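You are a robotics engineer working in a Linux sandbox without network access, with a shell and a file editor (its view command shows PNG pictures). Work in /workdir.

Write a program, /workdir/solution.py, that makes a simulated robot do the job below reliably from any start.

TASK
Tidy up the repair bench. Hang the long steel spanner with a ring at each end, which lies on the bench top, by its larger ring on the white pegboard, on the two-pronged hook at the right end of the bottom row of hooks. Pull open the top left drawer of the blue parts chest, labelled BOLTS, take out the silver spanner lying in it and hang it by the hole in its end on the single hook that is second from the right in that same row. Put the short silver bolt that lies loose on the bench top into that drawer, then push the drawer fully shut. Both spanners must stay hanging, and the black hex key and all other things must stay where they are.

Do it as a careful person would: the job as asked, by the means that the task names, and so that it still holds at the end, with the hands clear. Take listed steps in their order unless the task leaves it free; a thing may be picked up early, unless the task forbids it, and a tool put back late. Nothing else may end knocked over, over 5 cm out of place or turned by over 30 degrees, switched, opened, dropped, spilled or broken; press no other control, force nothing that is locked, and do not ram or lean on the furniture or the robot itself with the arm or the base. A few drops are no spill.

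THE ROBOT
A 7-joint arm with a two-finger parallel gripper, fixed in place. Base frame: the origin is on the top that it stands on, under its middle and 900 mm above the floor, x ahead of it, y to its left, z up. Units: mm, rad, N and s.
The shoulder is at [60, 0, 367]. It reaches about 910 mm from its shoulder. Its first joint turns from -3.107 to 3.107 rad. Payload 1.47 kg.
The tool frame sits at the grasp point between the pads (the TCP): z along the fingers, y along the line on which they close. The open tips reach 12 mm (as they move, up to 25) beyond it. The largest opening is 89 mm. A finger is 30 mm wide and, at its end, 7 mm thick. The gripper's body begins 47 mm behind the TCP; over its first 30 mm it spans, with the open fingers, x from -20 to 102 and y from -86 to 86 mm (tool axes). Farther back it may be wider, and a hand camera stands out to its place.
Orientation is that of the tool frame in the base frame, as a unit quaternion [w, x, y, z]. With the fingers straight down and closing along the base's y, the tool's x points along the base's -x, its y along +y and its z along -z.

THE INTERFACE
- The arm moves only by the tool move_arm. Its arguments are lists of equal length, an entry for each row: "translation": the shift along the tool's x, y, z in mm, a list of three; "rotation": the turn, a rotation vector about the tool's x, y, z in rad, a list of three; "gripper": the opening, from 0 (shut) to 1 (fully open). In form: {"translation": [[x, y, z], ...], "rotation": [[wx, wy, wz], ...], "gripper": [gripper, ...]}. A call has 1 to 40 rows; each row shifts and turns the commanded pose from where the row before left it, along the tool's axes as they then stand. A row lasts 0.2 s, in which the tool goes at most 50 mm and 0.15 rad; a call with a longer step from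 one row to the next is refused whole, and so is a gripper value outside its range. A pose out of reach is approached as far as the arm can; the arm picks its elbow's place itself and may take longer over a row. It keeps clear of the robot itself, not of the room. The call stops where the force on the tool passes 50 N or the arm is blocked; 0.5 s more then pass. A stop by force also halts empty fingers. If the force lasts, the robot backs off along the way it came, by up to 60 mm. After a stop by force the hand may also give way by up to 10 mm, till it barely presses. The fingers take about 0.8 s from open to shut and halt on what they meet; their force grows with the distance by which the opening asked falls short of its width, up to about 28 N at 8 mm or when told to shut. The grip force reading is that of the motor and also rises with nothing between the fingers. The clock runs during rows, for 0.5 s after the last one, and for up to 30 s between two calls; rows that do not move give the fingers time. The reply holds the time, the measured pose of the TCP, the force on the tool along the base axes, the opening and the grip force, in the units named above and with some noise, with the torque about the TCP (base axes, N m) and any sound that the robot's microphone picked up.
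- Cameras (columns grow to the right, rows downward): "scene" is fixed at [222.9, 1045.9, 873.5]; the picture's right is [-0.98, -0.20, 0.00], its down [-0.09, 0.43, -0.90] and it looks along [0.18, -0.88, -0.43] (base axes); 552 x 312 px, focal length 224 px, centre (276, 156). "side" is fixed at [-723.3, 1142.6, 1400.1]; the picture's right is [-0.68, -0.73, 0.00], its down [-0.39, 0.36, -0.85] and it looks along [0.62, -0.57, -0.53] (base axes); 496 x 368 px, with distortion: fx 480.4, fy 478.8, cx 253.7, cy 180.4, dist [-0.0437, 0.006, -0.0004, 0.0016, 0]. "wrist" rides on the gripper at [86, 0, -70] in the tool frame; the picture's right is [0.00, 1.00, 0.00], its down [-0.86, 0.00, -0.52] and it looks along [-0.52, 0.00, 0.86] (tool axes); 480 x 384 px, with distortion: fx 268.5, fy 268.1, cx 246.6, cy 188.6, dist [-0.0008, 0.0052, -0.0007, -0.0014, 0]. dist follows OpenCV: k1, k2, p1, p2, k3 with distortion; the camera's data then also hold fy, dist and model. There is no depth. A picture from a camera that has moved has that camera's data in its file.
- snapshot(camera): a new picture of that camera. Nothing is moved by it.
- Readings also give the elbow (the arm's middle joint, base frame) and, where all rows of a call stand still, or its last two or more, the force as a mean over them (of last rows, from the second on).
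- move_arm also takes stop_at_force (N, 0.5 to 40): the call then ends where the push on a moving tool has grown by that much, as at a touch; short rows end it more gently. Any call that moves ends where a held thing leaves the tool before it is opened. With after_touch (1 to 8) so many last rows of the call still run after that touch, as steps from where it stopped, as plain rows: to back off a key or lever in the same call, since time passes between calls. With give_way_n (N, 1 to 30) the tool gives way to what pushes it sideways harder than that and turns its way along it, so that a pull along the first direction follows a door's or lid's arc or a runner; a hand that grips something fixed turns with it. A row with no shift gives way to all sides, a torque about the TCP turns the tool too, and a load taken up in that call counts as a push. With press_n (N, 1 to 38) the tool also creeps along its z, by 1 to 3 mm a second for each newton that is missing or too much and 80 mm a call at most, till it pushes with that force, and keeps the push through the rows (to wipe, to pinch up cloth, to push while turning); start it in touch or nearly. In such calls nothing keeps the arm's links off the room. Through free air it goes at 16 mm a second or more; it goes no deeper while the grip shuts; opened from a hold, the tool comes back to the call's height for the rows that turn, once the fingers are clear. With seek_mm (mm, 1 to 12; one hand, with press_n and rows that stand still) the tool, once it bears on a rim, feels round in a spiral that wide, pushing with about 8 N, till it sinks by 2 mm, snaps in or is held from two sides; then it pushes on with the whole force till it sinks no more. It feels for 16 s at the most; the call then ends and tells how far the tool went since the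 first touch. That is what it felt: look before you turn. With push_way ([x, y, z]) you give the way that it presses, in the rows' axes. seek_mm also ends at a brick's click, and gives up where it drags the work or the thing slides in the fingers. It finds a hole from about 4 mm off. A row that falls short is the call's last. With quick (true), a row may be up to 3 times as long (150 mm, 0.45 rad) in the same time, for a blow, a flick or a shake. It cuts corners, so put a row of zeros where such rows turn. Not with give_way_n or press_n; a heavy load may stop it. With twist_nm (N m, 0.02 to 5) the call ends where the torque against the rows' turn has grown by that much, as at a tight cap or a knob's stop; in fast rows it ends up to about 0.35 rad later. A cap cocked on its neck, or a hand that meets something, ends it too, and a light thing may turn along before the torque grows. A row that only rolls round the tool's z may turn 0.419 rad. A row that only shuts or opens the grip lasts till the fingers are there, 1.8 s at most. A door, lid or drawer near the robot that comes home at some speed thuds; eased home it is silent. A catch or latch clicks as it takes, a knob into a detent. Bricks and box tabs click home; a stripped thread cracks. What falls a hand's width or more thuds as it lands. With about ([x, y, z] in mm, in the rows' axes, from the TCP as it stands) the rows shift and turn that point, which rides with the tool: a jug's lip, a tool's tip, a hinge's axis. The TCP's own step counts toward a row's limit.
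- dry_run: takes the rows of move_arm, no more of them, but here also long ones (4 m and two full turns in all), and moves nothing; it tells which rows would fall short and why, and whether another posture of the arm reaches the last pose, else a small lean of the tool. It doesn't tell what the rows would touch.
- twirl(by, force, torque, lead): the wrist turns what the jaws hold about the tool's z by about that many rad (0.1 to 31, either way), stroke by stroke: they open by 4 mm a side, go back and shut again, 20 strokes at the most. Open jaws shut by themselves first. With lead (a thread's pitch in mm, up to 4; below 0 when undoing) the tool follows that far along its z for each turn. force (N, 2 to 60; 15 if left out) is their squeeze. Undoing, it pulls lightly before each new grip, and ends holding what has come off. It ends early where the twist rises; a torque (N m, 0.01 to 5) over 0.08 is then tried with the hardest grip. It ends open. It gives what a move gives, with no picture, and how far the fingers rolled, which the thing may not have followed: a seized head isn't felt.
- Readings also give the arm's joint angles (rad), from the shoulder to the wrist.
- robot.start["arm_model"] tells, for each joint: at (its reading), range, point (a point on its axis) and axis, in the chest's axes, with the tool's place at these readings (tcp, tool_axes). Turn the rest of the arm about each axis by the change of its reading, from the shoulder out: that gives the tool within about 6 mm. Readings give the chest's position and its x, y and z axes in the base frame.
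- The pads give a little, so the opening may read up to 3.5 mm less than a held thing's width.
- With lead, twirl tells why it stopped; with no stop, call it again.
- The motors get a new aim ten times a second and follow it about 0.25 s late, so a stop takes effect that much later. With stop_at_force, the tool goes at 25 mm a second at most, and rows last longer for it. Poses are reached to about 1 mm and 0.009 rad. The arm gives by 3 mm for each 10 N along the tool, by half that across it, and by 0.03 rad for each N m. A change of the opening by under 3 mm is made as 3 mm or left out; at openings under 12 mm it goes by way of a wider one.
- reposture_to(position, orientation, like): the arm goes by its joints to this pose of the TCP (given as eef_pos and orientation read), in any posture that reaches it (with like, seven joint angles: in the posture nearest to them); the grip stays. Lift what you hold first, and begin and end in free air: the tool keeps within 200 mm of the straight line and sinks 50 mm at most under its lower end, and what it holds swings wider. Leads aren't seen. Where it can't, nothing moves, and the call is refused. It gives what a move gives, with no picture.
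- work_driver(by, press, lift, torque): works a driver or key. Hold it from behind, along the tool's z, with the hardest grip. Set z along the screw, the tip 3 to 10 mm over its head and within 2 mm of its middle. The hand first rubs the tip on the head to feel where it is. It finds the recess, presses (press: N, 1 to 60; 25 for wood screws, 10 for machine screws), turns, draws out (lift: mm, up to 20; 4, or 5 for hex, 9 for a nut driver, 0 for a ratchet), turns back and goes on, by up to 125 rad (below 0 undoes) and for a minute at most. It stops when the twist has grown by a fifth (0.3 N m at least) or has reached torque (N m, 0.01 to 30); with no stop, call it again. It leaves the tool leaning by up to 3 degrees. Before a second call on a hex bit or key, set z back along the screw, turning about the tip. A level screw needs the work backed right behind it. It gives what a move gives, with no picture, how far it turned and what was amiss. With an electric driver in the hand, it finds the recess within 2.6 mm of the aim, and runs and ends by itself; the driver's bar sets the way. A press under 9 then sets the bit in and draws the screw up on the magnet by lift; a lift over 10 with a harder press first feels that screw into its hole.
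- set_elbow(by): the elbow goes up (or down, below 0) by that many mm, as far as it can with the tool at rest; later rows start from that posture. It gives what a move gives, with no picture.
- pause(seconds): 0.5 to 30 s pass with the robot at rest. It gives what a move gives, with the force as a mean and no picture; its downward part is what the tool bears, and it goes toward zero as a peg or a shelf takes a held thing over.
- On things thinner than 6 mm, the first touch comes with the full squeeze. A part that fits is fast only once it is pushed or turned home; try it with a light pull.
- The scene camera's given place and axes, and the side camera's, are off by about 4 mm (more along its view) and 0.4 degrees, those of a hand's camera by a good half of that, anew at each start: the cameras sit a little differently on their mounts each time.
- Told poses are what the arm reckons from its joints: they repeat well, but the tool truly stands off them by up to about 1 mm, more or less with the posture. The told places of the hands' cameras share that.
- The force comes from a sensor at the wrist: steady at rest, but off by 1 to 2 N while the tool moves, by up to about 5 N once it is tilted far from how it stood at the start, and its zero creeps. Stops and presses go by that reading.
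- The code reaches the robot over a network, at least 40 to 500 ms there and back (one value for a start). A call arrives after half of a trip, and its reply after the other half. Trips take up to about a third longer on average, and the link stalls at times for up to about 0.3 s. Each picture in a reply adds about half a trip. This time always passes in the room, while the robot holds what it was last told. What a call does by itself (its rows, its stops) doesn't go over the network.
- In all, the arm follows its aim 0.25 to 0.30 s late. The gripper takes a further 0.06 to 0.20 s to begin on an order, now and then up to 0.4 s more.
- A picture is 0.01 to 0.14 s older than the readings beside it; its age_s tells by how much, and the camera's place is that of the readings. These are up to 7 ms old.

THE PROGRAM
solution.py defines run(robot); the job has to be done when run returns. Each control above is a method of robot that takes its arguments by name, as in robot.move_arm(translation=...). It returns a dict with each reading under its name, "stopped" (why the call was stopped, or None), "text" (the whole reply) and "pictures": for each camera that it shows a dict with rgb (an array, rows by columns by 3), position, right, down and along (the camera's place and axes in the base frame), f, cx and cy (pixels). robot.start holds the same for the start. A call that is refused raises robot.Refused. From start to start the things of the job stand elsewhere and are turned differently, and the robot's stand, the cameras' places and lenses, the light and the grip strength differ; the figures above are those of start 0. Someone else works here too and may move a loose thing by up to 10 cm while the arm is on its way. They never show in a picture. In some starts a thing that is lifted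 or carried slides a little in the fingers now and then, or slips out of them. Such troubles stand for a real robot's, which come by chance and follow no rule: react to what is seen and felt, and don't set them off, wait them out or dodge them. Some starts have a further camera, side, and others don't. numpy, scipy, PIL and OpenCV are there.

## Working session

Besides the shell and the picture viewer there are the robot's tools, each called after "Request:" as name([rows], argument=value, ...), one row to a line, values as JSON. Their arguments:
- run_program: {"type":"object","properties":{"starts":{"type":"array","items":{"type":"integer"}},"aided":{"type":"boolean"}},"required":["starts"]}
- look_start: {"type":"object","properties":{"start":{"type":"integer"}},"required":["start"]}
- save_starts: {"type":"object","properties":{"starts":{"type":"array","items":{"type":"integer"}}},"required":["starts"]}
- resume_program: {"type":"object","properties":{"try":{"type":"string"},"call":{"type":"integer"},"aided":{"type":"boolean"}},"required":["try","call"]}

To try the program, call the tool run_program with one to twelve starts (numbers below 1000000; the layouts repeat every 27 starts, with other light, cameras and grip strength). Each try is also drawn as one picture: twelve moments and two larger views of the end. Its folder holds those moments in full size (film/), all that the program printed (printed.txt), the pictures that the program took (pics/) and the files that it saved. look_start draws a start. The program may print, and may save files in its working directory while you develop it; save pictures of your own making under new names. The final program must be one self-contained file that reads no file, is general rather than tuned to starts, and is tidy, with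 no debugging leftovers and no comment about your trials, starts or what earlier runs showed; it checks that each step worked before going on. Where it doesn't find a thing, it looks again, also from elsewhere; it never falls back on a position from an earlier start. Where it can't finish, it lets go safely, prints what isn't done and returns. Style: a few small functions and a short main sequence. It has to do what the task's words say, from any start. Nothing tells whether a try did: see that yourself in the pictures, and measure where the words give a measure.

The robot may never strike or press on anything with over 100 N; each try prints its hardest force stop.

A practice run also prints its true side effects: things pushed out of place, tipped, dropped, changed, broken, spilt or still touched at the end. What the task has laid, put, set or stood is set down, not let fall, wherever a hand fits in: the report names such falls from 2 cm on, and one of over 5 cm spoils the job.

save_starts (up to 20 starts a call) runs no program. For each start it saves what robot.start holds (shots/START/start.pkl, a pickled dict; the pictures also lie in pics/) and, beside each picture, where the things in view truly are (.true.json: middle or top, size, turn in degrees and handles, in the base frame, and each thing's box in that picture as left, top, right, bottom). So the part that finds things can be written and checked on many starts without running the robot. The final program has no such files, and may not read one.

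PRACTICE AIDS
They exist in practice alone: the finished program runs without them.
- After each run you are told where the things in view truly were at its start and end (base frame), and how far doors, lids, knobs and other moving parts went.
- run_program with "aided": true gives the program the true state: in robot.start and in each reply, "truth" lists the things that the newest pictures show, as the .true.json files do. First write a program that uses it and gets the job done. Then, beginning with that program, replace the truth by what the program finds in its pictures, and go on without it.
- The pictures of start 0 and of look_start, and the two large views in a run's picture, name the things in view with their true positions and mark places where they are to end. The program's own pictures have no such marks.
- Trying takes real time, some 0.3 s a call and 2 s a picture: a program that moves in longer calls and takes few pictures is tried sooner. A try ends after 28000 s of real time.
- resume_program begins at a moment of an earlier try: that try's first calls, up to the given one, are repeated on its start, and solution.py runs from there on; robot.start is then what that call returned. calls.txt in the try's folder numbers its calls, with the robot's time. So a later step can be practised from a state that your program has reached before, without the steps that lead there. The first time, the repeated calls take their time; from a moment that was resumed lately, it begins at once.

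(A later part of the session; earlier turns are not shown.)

View /workdir/runs/013_start20/film.png

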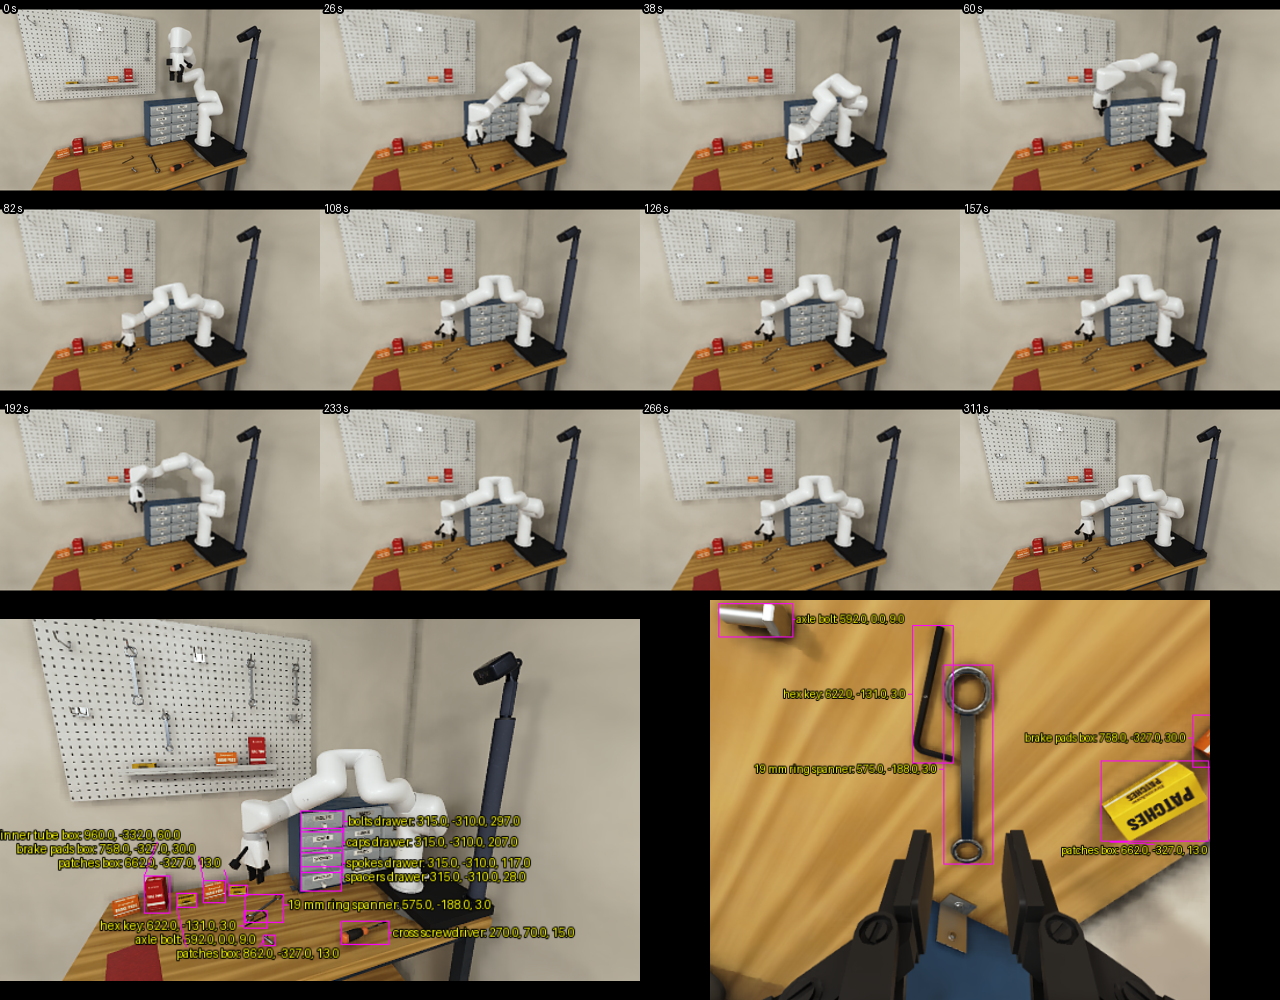

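```bash
cd /workdir && wc -l dev/p_*.py && cat dev/p_head.py dev/p_arm.py
```

```text
  145 dev/p_arm.py
  136 dev/p_bot.py
   81 dev/p_find.py
  143 dev/p_grasp.py
  100 dev/p_head.py
  345 dev/p_task.py
  103 dev/p_things.py
   91 dev/p_vis.py
 1144 total
import collections
import contextlib
import functools
import itertools

import cv2
import numpy as np
from scipy import ndimage
from scipy.spatial.transform import Rotation

# The furniture, in mm from the front left foot of the parts chest. Boxes are two opposite corners.
RIGHT, IN, UP = np.eye(3)
CHEST = (598, 180, 358)
BENCH = ((-730, -400), (625, 200))
BENCH_TOP = ((-730, -400, 0), (625, 200, 0))
CHEST_TOP = ((-25, -25, 358), (598, 195, 358))
ROOM = [((-765, -405, -100), (640, 210, 5)),        # bench
        ((-2, -30, 0), (600, 210, 362)),            # chest and its knobs
        ((-765, 70, 0), (-190, 210, 125)),          # cartons along the wall
        ((-765, 95, 500), (80, 210, 1000)),         # pegboard and what is on it
        ((-3000, 197, -900), (3000, 700, 3000)),    # back wall
        ((657, -3000, -900), (1100, 700, 3000))]    # side wall

# The BOLTS drawer: its knob when it is shut, and its shape when it is pulled out.
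KNOB, KNOB_WIDTH, TRAVEL = np.array([104, -25, 298.0]), 17.6, 120
OPEN_DRAWER = ((8, -150, 270), (200, 0, 346))
DRAWER_FLOOR = ((12, -118, 278), (196, 37, 278))
DRAWER_MOUTH = np.array([104, -59, 278.0])
DRAWER_WALLS = [((0, -130, 270), (208, -118.5, 344.5)), ((0, 37, 270), (208, 60, 344.5)),
                ((0, -130, 270), (12.5, 40, 344.5)), ((195.5, -130, 270), (208, 40, 344.5)),
                ((-2, -0.5, 353), (600, 180, 358)), ((-2, -0.5, 0), (6, 180, 358)), ((200, -0.5, 0), (600, 180, 358))]

# A hook: the middle between the bends of its prongs, how far they are to each side of it, and their length.
# A ring goes over the raised tip at one of the `tilts` to it, and is left `depth` mm behind the bend.
Hook = collections.namedtuple("Hook", "bend spread length tilts depth")
DOUBLE_HOOK = Hook(np.array([37, 111.3, 722.4]), 11, 82, (0.4, 0.58), 25)
SINGLE_HOOK = Hook(np.array([-217, 121.4, 721.8]), 0, 72, (0.12, 0.24, 0.36), 6.5)
TIP, PRONG = np.array([0, -7.6, 18]), np.array([0, 1, -0.052])


class Failed(Exception):
    """A step did not work."""


# ---------------------------------------------------------------- geometry

def unit(v):
    v = np.asarray(v, float)
    return v / np.linalg.norm(v, axis=-1, keepdims=True)


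def frame(position, z, x):
    """The pose at `position` with this z axis, and its x axis as near to `x` as it can be."""
    z = unit(z)
    x = unit(x - z * np.dot(x, z))
    pose = np.eye(4)
    pose[:3] = np.c_[x, np.cross(z, x), z, position]
    return pose


def heading(yaw):
    return np.array([np.cos(yaw), np.sin(yaw), 0])


def yaw_of(pose):
    return np.arctan2(pose[1, 0], pose[0, 0])


def moved(pose, shift):
    pose = pose.copy()
    pose[:3, 3] += shift
    return pose


def place(pose, points):
    return np.asarray(points, float) @ pose[:3, :3].T + pose[:3, 3]


def apart(a, b):
    """How far two poses differ, in mm; a turn counts as it shows 100 mm from its axis."""
    return np.linalg.norm((a - b)[:3] * (100, 100, 100, 1), axis=0).max()


def between(a, b, step, turn):
    """Poses from a (left out) to b, no more than `step` mm and `turn` rad apart."""
    shift = b[:3, 3] - a[:3, 3]
    spin = Rotation.from_matrix(a[:3, :3].T @ b[:3, :3]).as_rotvec()
    count = int(max(np.linalg.norm(shift) / step, np.linalg.norm(spin) / turn)) + 1
    poses = [moved(a, shift * (k + 1) / count) for k in range(count)]
    for k, pose in enumerate(poses):
        pose[:3, :3] = a[:3, :3] @ Rotation.from_rotvec(spin * (k + 1) / count).as_matrix()
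    return poses


def box_distance(points, boxes):
    """The signed distance of each point from the nearest box."""
    boxes = np.asarray(boxes)
    gap = np.maximum(boxes[:, 0] - points[..., None, :], points[..., None, :] - boxes[:, 1])
    return (np.linalg.norm(np.maximum(gap, 0), axis=-1) + np.minimum(gap.max(-1), 0)).min(-1)


# ---------------------------------------------------------------- arm model and planning

STAND = [((-145, -140, 0), (145, 225, 102)), ((-150, 120, 0), (-80, 195, 890)), ((-110, 85, 785), (-5, 195, 895))]
HAND_BALLS = np.array([(0, 0, -250, 50), (0, 0, -190, 47), (0, 0, -135, 52), (0, 35, -85, 40), (0, -35, -85, 40),
                       (0, 50, -40, 30), (0, -50, -40, 30), (0, 35, 0, 25), (0, -35, 0, 25), (88, 0, -78, 28)], float)


def length(path):
    return np.linalg.norm(np.diff(path, axis=0), axis=1).sum()


class Arm:
    """Kinematics of the arm, for many postures at once, and its distance from what is around it."""

    def __init__(self, start):
        model, origin = start["arm_model"], np.array(start["chest position"])
        self.at, self.axes = np.array(model["at"]), unit(model["axis"])
        self.points = np.array(model["point"]) + origin
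        self.low, self.high = np.array(model["range"]).T
        self.low[[3, 5]] = 0.65, 0.2  # the elbow and the wrist stay a little bent
        self.tool = frame(model["tcp"] + origin, model["tool_axes"][2], model["tool_axes"][0])
        self.random = np.random.default_rng(0)

    def forward(self, q):
        """The tool poses, and the points and axes of the joints."""
        turn, shift = np.tile(np.eye(3), (len(q), 1, 1)), np.zeros((len(q), 3))
        points, axes = [], []
        for point, axis, angle in zip(self.points, self.axes, (q - self.at).T):
            points.append(turn @ point + shift)
            axes.append(turn @ axis)
            skew, angle = np.cross(np.eye(3), axis), angle[:, None, None]
            turn = turn @ (np.eye(3) + np.sin(angle) * skew + (1 - np.cos(angle)) * skew @ skew)
            shift = points[-1] - turn @ point
        tool = np.tile(np.eye(4), (len(q), 1, 1))
        tool[:, :3, :3], tool[:, :3, 3] = turn @ self.tool[:3, :3], turn @ self.tool[:3, 3] + shift
        return tool, np.stack(points, 1), np.stack(axes, 1)

    def inverse(self, pose, q, rounds):
        """Postures near q that reach the pose, and which of them do."""
        for _ in range(rounds):
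            tool, points, axes = self.forward(q)
            spin = Rotation.from_matrix(pose[:3, :3] @ tool[:, :3, :3].transpose(0, 2, 1)).as_rotvec()
            error = np.c_[(pose[:3, 3] - tool[:, :3, 3]) / 300, spin]
            jac = np.concatenate([np.cross(axes, tool[:, None, :3, 3] - points) / 300, axes], 2)
            step = (jac @ np.linalg.solve(jac.transpose(0, 2, 1) @ jac + 1e-3 * np.eye(6), error[..., None]))[..., 0]
            q = np.clip(q + step / np.maximum(1, np.abs(step).max(1, keepdims=True) / 0.4), self.low + 0.03, self.high - 0.03)
        return q, np.abs(error).max(1) < 0.003

    def balls(self, q, hand):
        """Centres and radii of balls that cover the column (4), upper arm (5), forearm (6) and hand."""
        tool, p, a = self.forward(q)
        p, a = p.transpose(1, 0, 2), a.transpose(1, 0, 2)
        links = [(p[0] - UP * depth, 58) for depth in (0, 80, 160, 230)]
        links += [(p[1] + 70 * a[1] + 35 * a[2], 72), (p[1] + 30 * a[1] + 130 * a[2], 60), (p[1] + 205 * a[2], 55),
                  (p[3] + 5 * a[3], 60), (p[3] - 75 * a[3], 62), (p[4] - 265 * a[4] - 65 * a[3], 62),
                  (p[4] - 230 * a[4], 58), (p[4] - 160 * a[4], 52), (p[4] - 80 * a[4] - 35 * a[5], 52),
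                  (p[4] - 50 * a[5], 48), (p[4] + 15 * a[5], 52)]
        in_hand = hand[:, :3] @ tool[:, :3, :3].transpose(0, 2, 1) + tool[:, None, :3, 3]
        centres = np.concatenate([np.stack([centre for centre, _ in links], 1), in_hand], 1)
        return centres, np.r_[[radius for _, radius in links], hand[:, 3]]

    def clearance(self, q, room, hand):
        """How far (mm) each posture keeps from the room, the stand and the arm itself."""
        centres, radii = self.balls(q, hand)
        to_room, boxes = room
        gaps = [box_distance(place(to_room, centres[:, 7:]), boxes) - radii[7:],
                box_distance(centres[:, 5:], STAND) - radii[5:] + 15]
        for near, far in ((slice(0, 7), slice(12, None)), (slice(7, 11), slice(17, None))):
            distances = np.linalg.norm(centres[:, near, None] - centres[:, None, far], axis=-1)
            gaps.append((distances - radii[near, None] - radii[far]).min(1) + 15)
        return np.concatenate(gaps, 1).min(1)

    def elbow_height(self, q):
        """How far the elbow is over the tool, or over a good height. Under that, joint moves stray from what is asked."""
        tool, points, _ = self.forward(q)
        return points[:, 3, 2] - np.minimum(tool[:, 2, 3], 570)

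    def safety(self, q, room, hand):
        """Two margins for each posture, both good from 35 on."""
        return np.c_[self.clearance(q, room, hand), 35 + self.elbow_height(q)]

    def prospect(self, q, poses, room):
        """For each posture, the least clearance on its way through the poses; zero where it does not get through."""
        score, alive = np.full(len(q), 70.0), np.arange(len(q))
        for pose in [poses[0]] + [p for a, b in zip(poses, poses[1:]) for p in between(a, b, 25, 0.15)]:
            if len(q):
                q, good = self.inverse(pose, q, 4)
                spare = np.minimum(q - self.low, self.high - q).min(1)
                score[alive] = np.minimum.reduce([score[alive], self.clearance(q, room, HAND_BALLS[:3]), 200 * spare]) * good
                q, alive = q[score[alive] > 0], alive[score[alive] > 0]
        return score

    def postures(self, poses, now, room, hand):
        """The best postures, with their scores, for the first pose from which the arm can go on through the others."""
        seeds = self.random.uniform(self.low, self.high, (300, 7))
        seeds[:60] = now + self.random.normal(0, 0.5, (60, 7))
        seeds[0] = now
        q, good = self.inverse(poses[0], seeds, 50)
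        safety = self.safety(q, room, hand).min(1) * good
        q, safety = q[safety > 10], safety[safety > 10]
        score = np.minimum(safety, self.prospect(q, poses, room))
        merit = score - 8 * np.linalg.norm(q - now, axis=1)
        return [(merit[k], q[k]) for k in np.argsort(-merit) if score[k] > 10][:3]

    def route(self, start, goal, room, hand):
        """Postures from start to goal between which the joints can move straight, or None."""
        ends = np.array([start, goal])
        at_ends = self.safety(ends, room, hand)

        def free(a, b):
            q = np.linspace(a, b, int(np.abs(b - a).max() / 0.05) + 2)
            from_ends = np.abs(q[:, None] - ends).max(2, keepdims=True)
            return (self.safety(q, room, hand) > np.minimum(35, (at_ends - 3 + 25 * from_ends).min(1))).all()

        def shortened(path):
            rest, path = np.concatenate([np.linspace(a, b, 6)[1:] for a, b in zip(path, path[1:])]), path[:1]
            while len(rest):
                far = next((k for k in range(len(rest) - 1, 0, -1) if free(path[-1], rest[k])), 0)
                path, rest = path + [rest[far]], rest[far + 1:]
            return path

        if free(start, goal):
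            return [start, goal]
        trees, found = ([[start]], [[goal]]), []
        for attempt in range(400):
            tree, other = trees[attempt % 2], trees[1 - attempt % 2]
            aim = start + self.random.random() * (goal - start) + self.random.normal(0, 0.3 + attempt / 200, 7)
            aim = np.clip(aim, self.low + 0.15, self.high - 0.15)
            branch, link = (min(t, key=lambda path: np.linalg.norm(path[-1] - aim)) for t in (tree, other))
            if free(branch[-1], aim):
                tree.append(branch + [aim])
                if free(aim, link[-1]):
                    found.append((tree[-1] + link[::-1])[::1 - 2 * (attempt % 2)])
            if len(found) > 3:
                break
        return shortened(shortened(min(found, key=length)[::-1])[::-1]) if found else None

    def stages(self, a, b):
        """Postures from a (left out) to b, between which the tool goes nearly straight."""
        first, middle, last = self.forward(np.array([a, (a + b) / 2, b]))[0][:, :3, 3]
        bulge, sag = np.linalg.norm(middle - (first + last) / 2), min(first[2], last[2]) - middle[2]
        if np.abs(b - a).max() < 1 and bulge < 90 and sag < 25:
            return [b]
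        return self.stages(a, (a + b) / 2) + self.stages((a + b) / 2, b)
```

```bash
cd /workdir && cat dev/p_vis.py dev/p_find.py
```

```text
# ---------------------------------------------------------------- pictures

class View:
    """A picture, and where the points of one frame (`origin`, a pose in the base frame) fall in it."""

    def __init__(self, picture, origin):
        left, _, right = np.linalg.svd([picture["right"], picture["down"], picture["along"]])
        self.axes = left @ right @ origin[:3, :3]
        self.eye = place(np.linalg.inv(origin), picture["position"])
        self.focal = np.array([picture["f"], picture.get("fy", picture["f"])])
        self.centre = np.array([picture["cx"], picture["cy"]]) - 0.5
        self.dist = picture.get("dist", np.zeros(5))
        self.rgb = np.asarray(picture["rgb"], np.float32)
        self.fields = {}

    def project(self, points):
        x, y, depth = np.moveaxis(((points - self.eye) @ self.axes.T).astype(np.float32), -1, 0)
        x, y = (np.clip(v / np.maximum(depth, 1), -2, 2) for v in (x, y))
        k1, k2, p1, p2, k3 = map(float, self.dist)
        r = x * x + y * y
        gain = 1 + r * (k1 + r * (k2 + r * k3)) + 2 * (p1 * y + p2 * x)
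        return (np.stack([x * gain + p2 * r, y * gain + p1 * r], -1) * self.focal + self.centre).astype(np.float32)

    def sample(self, image, points):
        """The image's values at points (rows, columns, 3); zero outside the picture."""
        return cv2.remap(image, self.project(points), None, cv2.INTER_LINEAR)

    def fit(self, pieces, blur):
        """How well each outline (outlines, pieces, 2 ends, 3) lies on edges: a value for each piece, 1 at best."""
        if blur not in self.fields:
            self.fields[blur] = edge_field(self.rgb, blur)
        ends = self.project(pieces)
        field = cv2.remap(self.fields[blur], (ends[:, :, 0] + ends[:, :, 1]) / 2, None, cv2.INTER_LINEAR)
        return (field * doubled(ends[:, :, 1] - ends[:, :, 0])).sum(-1)


def doubled(way):
    """The direction of a line as (cos, sin) of twice its angle, the same for both of its senses."""
    x, y = way[..., 0], way[..., 1]
    return np.stack([x * x - y * y, 2 * x * y], -1) / (x * x + y * y + 1e-9)[..., None]


def edge_field(rgb, blur):
    """The doubled direction of the edges, weighted by a strength that levels off."""
    level = cv2.GaussianBlur(np.sqrt(rgb + 4), (0, 0), 0.7)
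    dx, dy = cv2.Sobel(level, -1, 1, 0) / 8, cv2.Sobel(level, -1, 0, 1) / 8
    power = (dx * dx + dy * dy).mean(-1)
    field = np.dstack([(dy * dy - dx * dx).mean(-1), -2 * (dx * dy).mean(-1)]) / ((power + 0.012) ** 0.78)[..., None]
    return cv2.GaussianBlur(field, (0, 0), blur) if blur else field


def polyline(corners, step):
    """A line through the corners, cut into short pieces."""
    corners = np.asarray(corners, float)
    runs = [np.linspace(a, b, int(np.linalg.norm(b - a) / step) + 2) for a, b in zip(corners, corners[1:])]
    return np.concatenate([np.stack([run[:-1], run[1:]], 1) for run in runs])


def circle(x, radius, z, first=0, last=360):
    angles = np.radians(np.linspace(first, last, int(np.radians(last - first) * radius / 1.3) + 2))
    return np.c_[x + radius * np.cos(angles), radius * np.sin(angles), np.full(len(angles), z)]


def posed(pose, changes):
    """The pose after each change: a shift and a rotation vector, in the pose's own axes."""
    poses = np.tile(np.eye(4), (len(changes), 1, 1))
    poses[:, :3, :3], poses[:, :3, 3] = Rotation.from_rotvec(changes[:, 3:]).as_matrix(), changes[:, :3]
    return pose @ poses


def refine(views, outline, pose, spread, trials=1500):
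    """The pose, within about `spread` (3 shifts, 3 turns) of the given one, where the outline best meets the edges."""
    random, outlines = np.random.default_rng(0), [outline(view, pose) for view in views]

    def score(changes, blur):
        poses = posed(pose, changes).astype(np.float32)
        return np.concatenate([view.fit((pieces.reshape(-1, 3).astype(np.float32) @ poses[:, :3, :3].transpose(0, 2, 1)
                                         + poses[:, None, :3, 3]).reshape(len(poses), -1, 2, 3), blur)
                               for view, pieces in zip(views, outlines)], 1).mean(1)

    spread = np.asarray(spread, float)
    best = random.uniform(-1, 1, (trials, 6)) * spread
    for blur in (3, 2, 2, 1, 1, 1, 0, 0, 0, 0):
        elite = best[np.argsort(-score(best, blur))[:20]]
        steps = elite[random.integers(20, size=400)] - elite[random.integers(20, size=400)]
        steps = steps * random.random((400, 1)) + random.normal(0, 0.005 + 0.015 * blur, (400, 6)) * spread
        best = np.clip(np.r_[np.zeros((1, 6)), elite, elite[random.integers(20, size=400)] + steps], -1.3 * spread, 1.3 * spread)
    scores = score(best, 0)
    return posed(pose, best[[scores.argmax()]])[0], scores.max()


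def flat_map(view, image, height, xs, ys):
    """The image as it lies on the level plane at that height, over a grid."""
    return view.sample(image, np.dstack([*np.meshgrid(xs, ys), np.full((len(ys), len(xs)), height)]))


def warmth(view):
    """High on wood, near zero on grey and below zero on blue."""
    red, _, blue = cv2.split(cv2.GaussianBlur(view.rgb, (0, 0), 0.8))
    return (red - blue) / (red + blue + 15)


def bare(view):
    """Near one where the picture shows anything but wood."""
    return np.clip((0.34 - warmth(view)) * 7, 0, 1)


def locate_bench(pictures):
    """The rough pose of the chest's front left foot, from where its blue top and the wooden bench top show."""
    cell, grid = 15, np.arange(-1500, 1501, 15.0)
    views = [View(picture, np.eye(4)) for picture in pictures]
    blue = sum(flat_map(v, np.clip((-warmth(v) - 0.1) * 12, -0.5, 1), CHEST[2], grid, grid) for v in views)
    wood = sum(flat_map(v, np.clip((warmth(v) - 0.3) * 12, -0.5, 1), 0, grid, grid) for v in views)
    x, y = np.meshgrid(*[np.arange(-66, 67) * cell] * 2)
    best = (-np.inf, None)
    for yaw in np.radians(np.arange(0, 360, 3)):
        right, back = x * np.cos(yaw) + y * np.sin(yaw), y * np.cos(yaw) - x * np.sin(yaw)
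        score = 0
        for image, low, high, rim in ((blue, (0, 0), CHEST[:2], 45), (wood, BENCH[0], BENCH[1], 90)):
            outside = np.maximum.reduce([low[0] - right, right - high[0], low[1] - back, back - high[1]])
            inner, outer = outside < 0, (outside >= 0) & (outside < rim)
            template = inner / inner.sum() - 0.5 * outer / outer.sum()
            score = score + cv2.filter2D(image, -1, template.astype(np.float32), borderType=cv2.BORDER_CONSTANT)
        score[np.hypot(*np.meshgrid(grid, grid)) > 1000] = -np.inf
        row, column = np.unravel_index(score.argmax(), score.shape)
        if score[row, column] > best[0]:
            best = score[row, column], frame((grid[column], grid[row], 0), UP, np.array([np.cos(yaw), np.sin(yaw), 0]))
    return best[1]


def finger_outline(opening):
    y = opening / 2
    one = np.r_[polyline([(15.7, y + 7.2, -3), (15.7, y + 7.2, 9)], 0.9), polyline([(15.7, y + 6, 10), (15.7, y + 2, 10)], 0.3),
                polyline([(12, y, 10.6), (-12, y, 10.6)], 1.8), polyline([(-14.1, y, 9), (-14.1, y, -22)], 2.3)]
    return np.r_[one, one * [1, -1, 1]]


def chest_outline(view, pose):
    """The edges of the chest that the camera can see, and those of the bench top."""
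    eye, size = place(np.linalg.inv(pose), view.eye), np.array(CHEST)
    corners = [np.array(c) for c in itertools.product((0, 1), repeat=3)]
    lines = [polyline([a * size, b * size], 12) for a, b in itertools.combinations(corners, 2) if np.abs(a - b).sum() == 1
             and ((a == b) & np.where(a == 1, eye > size, eye < 0)).any()]
    (left, front), (right, back) = BENCH
    return np.concatenate(lines + [polyline([(0, back, 0), (left, back, 0), (left, front, 0), (right, front, 0), (right, 0, 0)], 30)])


def rod_outline(view, pose, rods, radius):
    """The two sides of each straight rod, as the camera sees them."""
    eye, sides = place(np.linalg.inv(pose), view.eye), []
    for a, b, step in rods:
        aside = radius * unit(np.cross(np.subtract(b, a), a - eye))
        sides += [polyline([a + sign * aside, b + sign * aside], step) for sign in (1, -1)]
    return np.concatenate(sides)


def hook_outline(view, pose, hook):
    bends = np.outer(np.unique((-hook.spread, hook.spread)), RIGHT)
    return rod_outline(view, pose, [rod for b in bends for rod in ((b + TIP, b, 1.5), (b, b + hook.length * PRONG, 4))], 2.2)


def drawer_outline(view, pose):
    """The label and the knob of the top left drawer."""
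    label = polyline([(59.3, -2, 317), (148.7, -2, 317), (148.7, -2, 339), (59.3, -2, 339), (59.3, -2, 317)], 4)
    return np.r_[label, polyline(circle(0, 8.8, 0)[:, [0, 2, 1]] + KNOB, 4), rod_outline(view, pose, [(KNOB, KNOB + 20 * IN, 2)], 8.8)]


def corner_outline(view, pose):
    """The chest's top left corner, with the drawer under the top left one."""
    edges = [polyline([(-1, 0, 150), (-1, 0, 358), (250, 0, 358)], 5), polyline([(10, 0, 353.5), (250, 0, 353.5)], 5)]
    return np.concatenate(edges + [drawer_outline(view, pose) - 90 * UP])
```

```bash
cd /workdir && cat dev/p_things.py dev/p_grasp.py
```

```text
# ---------------------------------------------------------------- loose things

def mirrored(*parts):
    """The closed loop that has these points on one side of the x axis."""
    side = np.concatenate(parts)
    return np.r_[side, side[::-1] * [1, -1, 1], side[:1]]


def in_drawer(pose):
    return DRAWER_MOUTH[2] < pose[2, 3] < CHEST[2]


class Thing:
    """A long flat thing that lies along -x from the middle of its ring (or head), `rest` mm above what bears it.

    Its `holds` tell where it can be taken: how far along it, the hand's turn, its width there and the merit of that.
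    Its `rim`, if it has one, is a line that it covers only when it lies the right way round.
    """

    def __init__(self, name, rest, holds, loops, rim=None):
        self.name, self.rest, self.holds, self.loops, self.rim = name, rest, holds, loops, rim
        self.width = holds[0][2]
        self.pieces = np.concatenate([polyline(loop, 2.5) for loop in loops])
        self.middle = RIGHT * (loops[0][:, 0].min() + loops[0][:, 0].max()) / 2
        self.reach, self.hole = np.ptp(loops[0][:, 0]) / 2, max(loop[0, 0] for loop in loops[1:] or loops)

    def under(self, pose, along):
        """The point of the ground under the thing, so far along it."""
        return place(pose, (-along, 0, -self.rest))

    def lying(self, point, yaw):
        """Its pose with its middle over that point of the ground."""
        return frame(point + self.rest * UP - self.middle[0] * heading(yaw), UP, heading(yaw))

    def outline(self, view, pose):
        """The pieces of the outline that the chest's top does not hide."""
        points = place(pose, self.pieces[:, 0])
        depth = (points + (view.eye - points) * (CHEST[2] - points[:, 2:]) / (view.eye[2] - points[:, 2:]))[:, 1]
        return self.pieces[depth < -2] if in_drawer(pose) and (depth < -2).mean() > 0.3 else self.pieces

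    def template(self, yaw, cell):
        """What the edges' directions and the share of bare metal are around the thing's middle."""
        half, turn = int(self.reach / cell) + 6, Rotation.from_rotvec(yaw * UP).as_matrix()[:2] / cell
        image = np.zeros((2 * half + 1, 2 * half + 1, 3), np.float32)
        ends = (self.pieces - self.middle) @ turn.T + half
        column, row = np.int32(np.round(ends.mean(1))).T
        np.add.at(image[..., :2], (row, column), doubled(ends[:, 1] - ends[:, 0]) / len(ends))
        loops = [np.int32(16 * ((loop - self.middle) @ turn.T + half)) for loop in self.loops]
        inside = cv2.fillPoly(np.zeros(image.shape[:2], np.uint8), loops, 1, shift=4)
        around = cv2.dilate(inside, np.ones((7, 7), np.uint8)) - inside
        image[..., 2] = inside / inside.sum() - around / around.sum()
        return image


RING_SPANNER = Thing("ring spanner", 3, [(62 + shift, 0, 12, -abs(shift) / 8) for shift in (-16, 0, 16, 32)], [
    mirrored(circle(0, 18, 0, 0, 160), [(-17, 5.8, 2), (-144, 5.8, 2)], circle(-160, 17, 0, 22, 180)),
    circle(0, 12, 0), circle(-160, 11, 0)], rim=mirrored(circle(0, 17.5, 0, 40, 140)))
SILVER_SPANNER = Thing("silver spanner", 5, [(66 + shift, 0, 13, -abs(shift) / 8) for shift in range(-28, 13, 4)], [
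    mirrored(circle(0, 10.6, 4, 0, 135), [(-10, 7.3, 2), (-20, 6.3, 2), (-40, 5.8, 2), (-70, 6.2, 2), (-100, 6.8, 2),
                                          (-120, 7.5, 2), (-133, 9, 2)], circle(-149, 14.8, 2, 42, 140)),
    circle(0, 7, 4)])
BOLT = Thing("bolt", 9, [(23, 0, 9, 0), (23, np.pi, 9, 0), (15, np.pi / 2, 37, -10), (15, -np.pi / 2, 37, -10)], [
    mirrored([(3.2, 8.4, 3), (-3.2, 8.4, 3), (-3.2, 4.1, 0), (-33.5, 4.1, -4)])], rim=mirrored(circle(0, 6.5, 3, 70, 110)))


def candidates(view, thing, surface, count):
    """The poses on a level surface (two opposite corners) that look most like the thing, with their scores."""
    cell, (low, high) = 2.0, np.array(surface, float)
    xs, ys = (np.arange(low[k] - 10, high[k] + 10, cell) for k in (0, 1))
    level = low[2] + thing.rest
    rgb = flat_map(view, view.rgb, level, xs, ys)
    seen = cv2.erode(flat_map(view, np.ones_like(view.rgb[..., 0]), level, xs, ys), np.ones((5, 5), np.uint8))
    metal = flat_map(view, bare(view), level, xs, ys)
    image = np.dstack([edge_field(rgb, 0.8) * seen[..., None], np.where(seen > 0.9, metal, 0.5)])
    best, yaws = np.full(seen.shape, -1.0), np.zeros(seen.shape)
    for yaw in np.linspace(0, 2 * np.pi, int(1.5 * thing.reach), endpoint=False):
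        template = thing.template(yaw, cell)
        score = sum(cv2.filter2D(image[..., k], -1, template[..., k], borderType=cv2.BORDER_REPLICATE) for k in range(3))
        margin = thing.reach * np.abs([np.cos(yaw), np.sin(yaw)]) - 4
        score[:, (xs < low[0] + margin[0]) | (xs > high[0] - margin[0])] = -1
        score[(ys < low[1] + margin[1]) | (ys > high[1] - margin[1])] = -1
        yaws[score > best], best = yaw, np.maximum(best, score)
    rows, columns = np.nonzero(best == ndimage.maximum_filter(best, 15))
    found = []
    for k in np.argsort(-best[rows, columns])[:count]:
        row, column = rows[k], columns[k]
        found.append((thing.lying(np.array([xs[column], ys[row], low[2]]), yaws[row, column]), best[row, column]))
    return found


def fit_thing(view, thing, pose, near):
    """The pose, within about `near` mm of the given one, where the thing fits the picture best, and its score."""
    return refine([view], thing.outline, pose, (near, near, 0, 0, 0, min(0.3, 1.5 * near / thing.reach)), 600)


def either_way(view, thing, pose, near):
    """The fits of the thing both ways round, the likelier first."""
    fits = [fit_thing(view, thing, start, near) for start in (pose, pose @ frame(2 * thing.middle, UP, -RIGHT))]
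    if thing.rim is None:
        return sorted(fits, key=lambda fit: -fit[1])
    colour = np.abs(warmth(view))
    return sorted(fits, key=lambda fit: view.sample(colour, place(fit[0], [thing.rim])).mean() - 0.2 * fit[1])


# ---------------------------------------------------------------- grasps

# A way to straddle a thing, close on its `width` and go `onward`. A stroke closes only that far, while it goes on.
Grip = collections.namedtuple("Grip", "merit tool opening width onward stroke", defaults=(None, (), False))


def tip_depth(opening):
    """How far the finger tips reach beyond the TCP: they swing out as they close."""
    return np.sqrt(55 ** 2 - (opening / 2 - 9) ** 2) - 30


@functools.cache
def hand_points(opening):
    """Points along the outer edges of the fingers, their links, the gripper's body and the camera."""
    y, tip, swing = opening / 2, tip_depth(opening), np.arcsin((opening / 2 - 9) / 55) + 0.463
    knuckle = 35 + 55.5 * np.sin(swing), 55.5 * np.cos(swing) - 91
    lines = [[(15, y, tip), (15, y + 7, tip), (15, y + 7, tip - 36), (15, y, tip - 60)],
             [(7, y + 14, tip - 10), (7, y + 16, tip - 41), (7, y + 34, tip - 59), (7, *knuckle), (7, 50, knuckle[1] - 24)]]
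    lines += [np.multiply(line, (-1, 1, 1)) for line in lines]
    lines += [[(-20, 0, -47), (-20, 43, -47), (-14, 50, -50), (20, 50, -50), (27, 43, -47), (27, 0, -47)],
              [(-20, 45, -47), (-27, 45, -110)], [(27, 45, -47), (32, 45, -110)], [(-30, 20, -83), (-56, 20, -83), (-56, 20, -120)],
              [(40, 6, -120), (74, 14, -78), (97, 14, -63), (110, 14, -84)]]
    side = np.concatenate([polyline(line, 6)[:, 0] for line in lines] + [[line[-1] for line in lines]])
    return np.r_[side, side * [1, -1, 1]]


def pinch(point, yaw, lean, opening):
    """The tool pose that has the finger tips just over the ground on both sides of a point on it.

    The tool's x points to `yaw`, and the hand leans by `lean` toward its camera.
    """
    way, slope = heading(yaw), np.tan(abs(lean))
    tool = frame(point + UP, -UP * np.cos(lean) - way * np.sin(lean), way)
    corner = np.copysign(15, lean), 0, tip_depth(opening)
    ahead = np.copysign(min(30, 5 / (slope + 1e-9)) - 5 * slope, lean) / 2
    return moved(tool, way * ahead - tool[:3, :3] @ corner)


def backed(tool, distance):
    return moved(tool, -distance * tool[:3, 2])


def gaps(poses, points, boxes):
    """For each pose, how far the points that ride with it keep from the boxes."""
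    poses = np.float32(poses)
    return box_distance(np.float32(points) @ poses[:, :3, :3].transpose(0, 2, 1) + poses[:, None, :3, 3], np.float32(boxes)).min(1)


def path_gap(poses, points, boxes):
    return gaps([p for a, b in zip(poses, poses[1:]) for p in between(a, b, 7, 0.07)], points, boxes).min()


def roomy(grips, boxes, least, count):
    """The best of the grips that leave the hand room to come in along its axis."""
    kept = []
    for grip in sorted(grips, key=lambda grip: -grip.merit):
        if len(kept) >= count and grip.merit + 10 < kept[count - 1].merit:
            break
        if gaps([grip.tool], hand_points(grip.opening), boxes)[0] > least:
            gap = path_gap([backed(grip.tool, 100), grip.tool], hand_points(grip.opening), boxes)
            if gap > least:
                kept = sorted(kept + [grip._replace(merit=grip.merit + min(gap, 10))], key=lambda grip: -grip.merit)
    return kept[:count]


def pinches(thing, pose, wanted, spares, leans):
    """Grips on the thing, best with the `wanted` lean. A spanner's ring is on the camera's side, where it shows."""
    return [Grip(merit + 0.2 * spare - 20 * abs(lean - wanted),
                 pinch(thing.under(pose, along), yaw_of(pose) + turn, lean, width + spare), width + spare, width)
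            for (along, turn, width, merit), spare, lean in itertools.product(thing.holds, spares, np.radians(leans))]


def open_grips(thing, pose, wanted, view, origin, boxes):
    """Grips on a thing that lies in the open, clear of the furniture, the robot's stand and what lies beside it."""
    grips, foreign = [], bare(view)
    for grip in pinches(thing, pose, wanted, (20, 12), range(-36, 37, 12)):
        x, y = np.meshgrid(np.arange(-16, 17, 2), np.outer((1, -1), np.arange(grip.width / 2 + 6, grip.opening / 2 + 10)))
        ground = place(grip.tool, (0, 0, tip_depth(grip.opening))) * (1, 1, 0) + thing.under(pose, 0) * UP
        clutter = view.sample(foreign, place(frame(ground, UP, grip.tool[:3, 0]), np.dstack([x, y, 0 * x]))).mean()
        if path_gap([origin @ backed(grip.tool, 100), origin @ grip.tool], hand_points(grip.opening), STAND) > 2:
            grips.append(grip._replace(merit=grip.merit - 100 * clutter))
    return roomy(grips, boxes, 3, 60)


def twists(thing, pose, ring_forward):
    """Strokes that straddle a spanner slantwise and close part way, which turns it onto the drawer's diagonal."""
    yaw, options = yaw_of(pose), []
    for opening, lean in itertools.product((40, 52, 64, 76, 88), np.radians(range(-40, 41, 4))):
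        slope, angles = np.tan(abs(lean)) + 1e-9, np.radians(np.arange(75))
        skew = angles[opening * np.cos(angles) - min(30, 8 / slope + 8 * slope) * np.sin(angles) > thing.width + 9].max()
        for turn, flip, offset in itertools.product((skew, -skew), (0, np.pi), (14, 20, 26)):
            ring, way = heading(yaw + turn), yaw + turn + flip
            spare = np.arcsin(abs(ring[1])) - 0.82
            narrow = round((thing.width + 30 * np.sin(spare)) / np.cos(spare) + 3.5)
            offset = -offset * np.sign(ring[1])
            if spare > 0 and narrow < opening:
                first = pinch(thing.under(pose, -thing.middle[0] - offset), way, lean, opening)
                last = pinch(DRAWER_MOUTH + (offset * ring[0], 4, 0), way, 0, narrow)
                merit = 8 * ((offset > 0) == ring_forward) - 6 * abs(lean) - 0.2 * abs(abs(offset) - 20)
                options.append(Grip(merit - 30, first, opening, narrow, [last], True))
    return options


def rakes(thing, pose):
    """Strokes that reach behind a spanner deep in the drawer and draw it forward."""
    middle = thing.under(pose, -thing.middle[0])

    def behind(depth, lean):
        tool = pinch(middle, np.pi / 2, lean, 24)
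        return moved(tool, IN * (depth + 11 + 25 * abs(pose[1, 0]) - place(tool, (-15, 0, tip_depth(24)))[1]))

    leans = np.radians(range(-44, -15, 4)) if middle[1] > DRAWER_MOUTH[1] + 10 else []
    return [Grip(6 * lean - 50, behind(middle[1], lean), 24, 24, [behind(DRAWER_MOUTH[1], -0.3)], True) for lean in leans]


def drawer_grips(thing, pose, wanted):
    """Grips on a spanner in the drawer and, for want of those, strokes that move it to a better place."""
    grips = roomy(pinches(thing, pose, wanted, [13], range(-24, 25, 4)), DRAWER_WALLS, 4.5, 4)
    strokes = twists(thing, pose, wanted >= 0) + rakes(thing, pose)
    return ([grip._replace(onward=way_out_of_drawer(thing, np.linalg.inv(grip.tool) @ pose, grip.tool)) for grip in grips]
            + (roomy(strokes, DRAWER_WALLS, 4.5, 6) or roomy(strokes, DRAWER_WALLS, 2, 6)))


def sweep(first, stroke):
    """The poses of a stroke, which keep the finger tips level while the fingers close."""
    poses = between(first, *stroke.onward, apart(first, *stroke.onward) / 24, 0.03)
    tips = [place(pose, hand_points(round(opening)))[:, 2].min()
            for pose, opening in zip([first] + poses, np.linspace(stroke.opening, stroke.width, len(poses) + 1))]
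    return [moved(pose, UP * (tips[0] + 0.5 - tip)) for pose, tip in zip(poses, tips[1:])]


def way_out_of_drawer(thing, held, tool):
    """Tool poses that lift the held thing, turn it across the drawer and take it up through the opening."""
    yaw = yaw_of(tool @ held)
    across = np.pi * np.round(yaw / np.pi)
    body, paths = place(held, thing.loops[0]), []
    for slant, lift, share in itertools.product((0.2, 0.35), (8, 20, 32), (0, 0.15, 0.35)):
        way = heading(across + np.clip(yaw - across, -slant, slant))
        last = frame(DRAWER_MOUTH + 50 * UP - thing.middle[0] * way, UP, way) @ np.linalg.inv(held)
        paths.append([tool, moved(tool, lift * UP + share * (last - tool)[:3, 3] * [1, 1, 0]), last, moved(last, 90 * UP)])
    return max(paths, key=lambda path: min(path_gap(path, hand_points(thing.width), DRAWER_WALLS) - 3, path_gap(path, body, DRAWER_WALLS)))[1:]
```

```bash
cd /workdir && cat dev/p_bot.py
```

```text
# ---------------------------------------------------------------- the robot

class Bot:
    """The robot, moved in the frame of the chest, with what it knows of the drawer and of the thing in its hand."""

    def __init__(self, robot):
        self.robot, self.arm, self.origin = robot, Arm(robot.start), np.eye(4)
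        self.drawer, self.way_out = 0, []
        self.thing = self.taken = self.held = None  # what the hand holds, and its pose in the hand at first and now
        self.read(robot.start)
        self.asked, fingers = self.opening, finger_outline(self.opening)
        view = View(robot.start["pictures"]["wrist"], self.tool)
        self.lens = -refine([view], lambda *_: fingers, np.eye(4), (8, 6, 8, 0, 0, 0.01))[0][:3, 3]

    @property
    def pose(self):
        return np.linalg.inv(self.origin) @ self.tool

    @property
    def boxes(self):
        return ROOM + [OPEN_DRAWER] * bool(self.drawer > 10)

    def read(self, reply):
        """Take in a reply, and tell whether its call ran to the end."""
        self.tool = np.eye(4)
        self.tool[:3] = np.c_[Rotation.from_quat(np.roll(reply["orientation"], -1)).as_matrix(), reply["eef_pos"]]
        self.joints, self.opening = np.array(reply["joint angles"]), reply["opening"]
        if self.thing and self.opening < 4:
            lost, self.thing = self.thing, None
            raise Failed(f"the {lost.name} slipped out of the fingers")
        return not reply.get("stopped")

    def picture(self):
        """A picture of the hand's camera, whose place is corrected by where the fingers show in it."""
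        picture = dict(self.robot.snapshot(camera="wrist")["pictures"]["wrist"])
        picture["position"] = picture["position"] + self.tool[:3, :3] @ self.lens
        return picture

    def view(self):
        return View(self.picture(), self.origin)

    def grip(self, opening):
        self.asked = opening
        self.read(self.robot.move_arm(translation=[[0, 0, 0]], rotation=[[0, 0, 0]], gripper=[min(opening / 89, 1)]))

    def release(self, opening):
        self.thing = None
        self.grip(opening)

    def move(self, *poses, step=45, force=None, opening=None):
        """Go through the poses in rows of `step` mm, but only up to a touch of `force`. Tell whether none came."""
        path = [self.pose]
        for pose in poses:
            path += between(path[-1], pose, step, min(0.14, step / 50))
        rows = [np.linalg.inv(a) @ b for a, b in zip(path, path[1:] + path[-1:])]
        openings = np.interp(np.arange(len(rows)), (-1, len(rows) - 2), (self.asked, opening or self.asked))
        self.asked = openings[-1]
        for k in range(0, len(rows), 40):
            part = np.array(rows[k:k + 40])
            if not self.read(self.robot.move_arm(
                    translation=part[:, :3, 3].tolist(), rotation=Rotation.from_matrix(part[:, :3, :3]).as_rotvec().tolist(),
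                    gripper=np.minimum(openings[k:k + 40] / 89, 1).tolist(), **({"stop_at_force": force} if force else {}))):
                return False
        return True

    def go(self, *poses, **how):
        """A move that has to arrive."""
        if not self.move(*poses, **how) or apart(self.pose, poses[-1]) > 6:
            raise Failed("the hand did not get where it should")

    def touch(self, pose, way, force):
        """Feel along `way` for something that is expected at the pose, and tell how far beyond it that was."""
        if self.move(moved(pose, -7 * way), step=15, force=8) and self.move(moved(pose, 9 * way), step=1, force=force):
            raise Failed("the hand felt nothing where it should")
        return (self.pose - pose)[:3, 3] @ way

    def back_out(self):
        """Return to free air, from wherever on the way out the hand is."""
        if self.way_out:
            nearest = np.argmin([apart(pose, self.pose) for pose in self.way_out])
            self.go(*self.way_out[nearest:], step=15, force=15)
        self.way_out = []

    def travel(self, options, merits=itertools.repeat(0), boxes=None):
        """Go to the first pose of one option, in a posture that reaches its other poses too, and return its number.

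        `boxes` are what the arm has to keep clear of at those poses, if that is not all that stands there now.
        """
        self.back_out()
        room, hand = (np.linalg.inv(self.origin), self.boxes), HAND_BALLS
        ahead, options = (room[0], boxes or self.boxes), [self.origin @ np.array(poses) for poses in options]
        if self.thing:
            along = np.outer(np.linspace(0, 2, 5), self.thing.middle)
            hand = np.r_[hand, np.c_[place(self.held, along), np.full(5, 22)]]
        for _ in range(4):
            goals = ((score + merit, number, posture) for number, (poses, merit) in enumerate(zip(options, merits))
                     for score, posture in self.arm.postures(poses, self.joints, ahead, hand))
            goals = sorted(itertools.islice(goals, 30), key=lambda goal: -goal[0])
            if not goals:
                break
            best = (-np.inf, None, None)
            for score, number, posture in goals[:8]:
                path = score > best[0] and self.arm.route(self.joints, posture, room, hand)
                if path:
                    detour = length(path) - length([path[0], path[-1]])
                    best = max(best, (score - 12 * detour, number, path), key=lambda choice: choice[0])
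            _, number, path = best
            if path and self.follow(path, options[number][0]) and self.arm.prospect(self.joints[None], options[number], ahead) > 5:
                return number
        raise Failed("the arm found no way")

    def follow(self, path, last):
        """Take the joints along a path that ends at the tool pose `last`; tell whether they kept to it.

        Plain rows do that where the elbow follows by itself; elsewhere the arm is told its posture.
        """
        stages = [q for a, b in zip(path, path[1:]) for q in self.arm.stages(a, b)]
        for posture in stages:
            tools, by_itself = self.arm.forward(np.linspace(self.joints, posture, 6)[1:])[0], self.joints[None]
            if posture is stages[-1]:
                tools[-1] = last
            for tool in tools:
                by_itself = self.arm.inverse(tool, by_itself, 5)[0]
            free = None
            if np.abs(by_itself - posture).max() > 0.06 and self.arm.elbow_height(posture[None]) > -30:
                turn = np.roll(Rotation.from_matrix(tools[-1, :3, :3]).as_quat(), 1)
                with contextlib.suppress(self.robot.Refused):
                    free = self.read(self.robot.reposture_to(position=tools[-1, :3, 3].tolist(),
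                                                             orientation=turn.tolist(), like=posture.tolist()))
            if free is None:
                free = self.move(*np.linalg.inv(self.origin) @ tools, step=35)
            if not free or apart(self.tool, tools[-1]) > 8 or np.abs(self.joints - posture).max() > 0.3:
                return False
        return True
```

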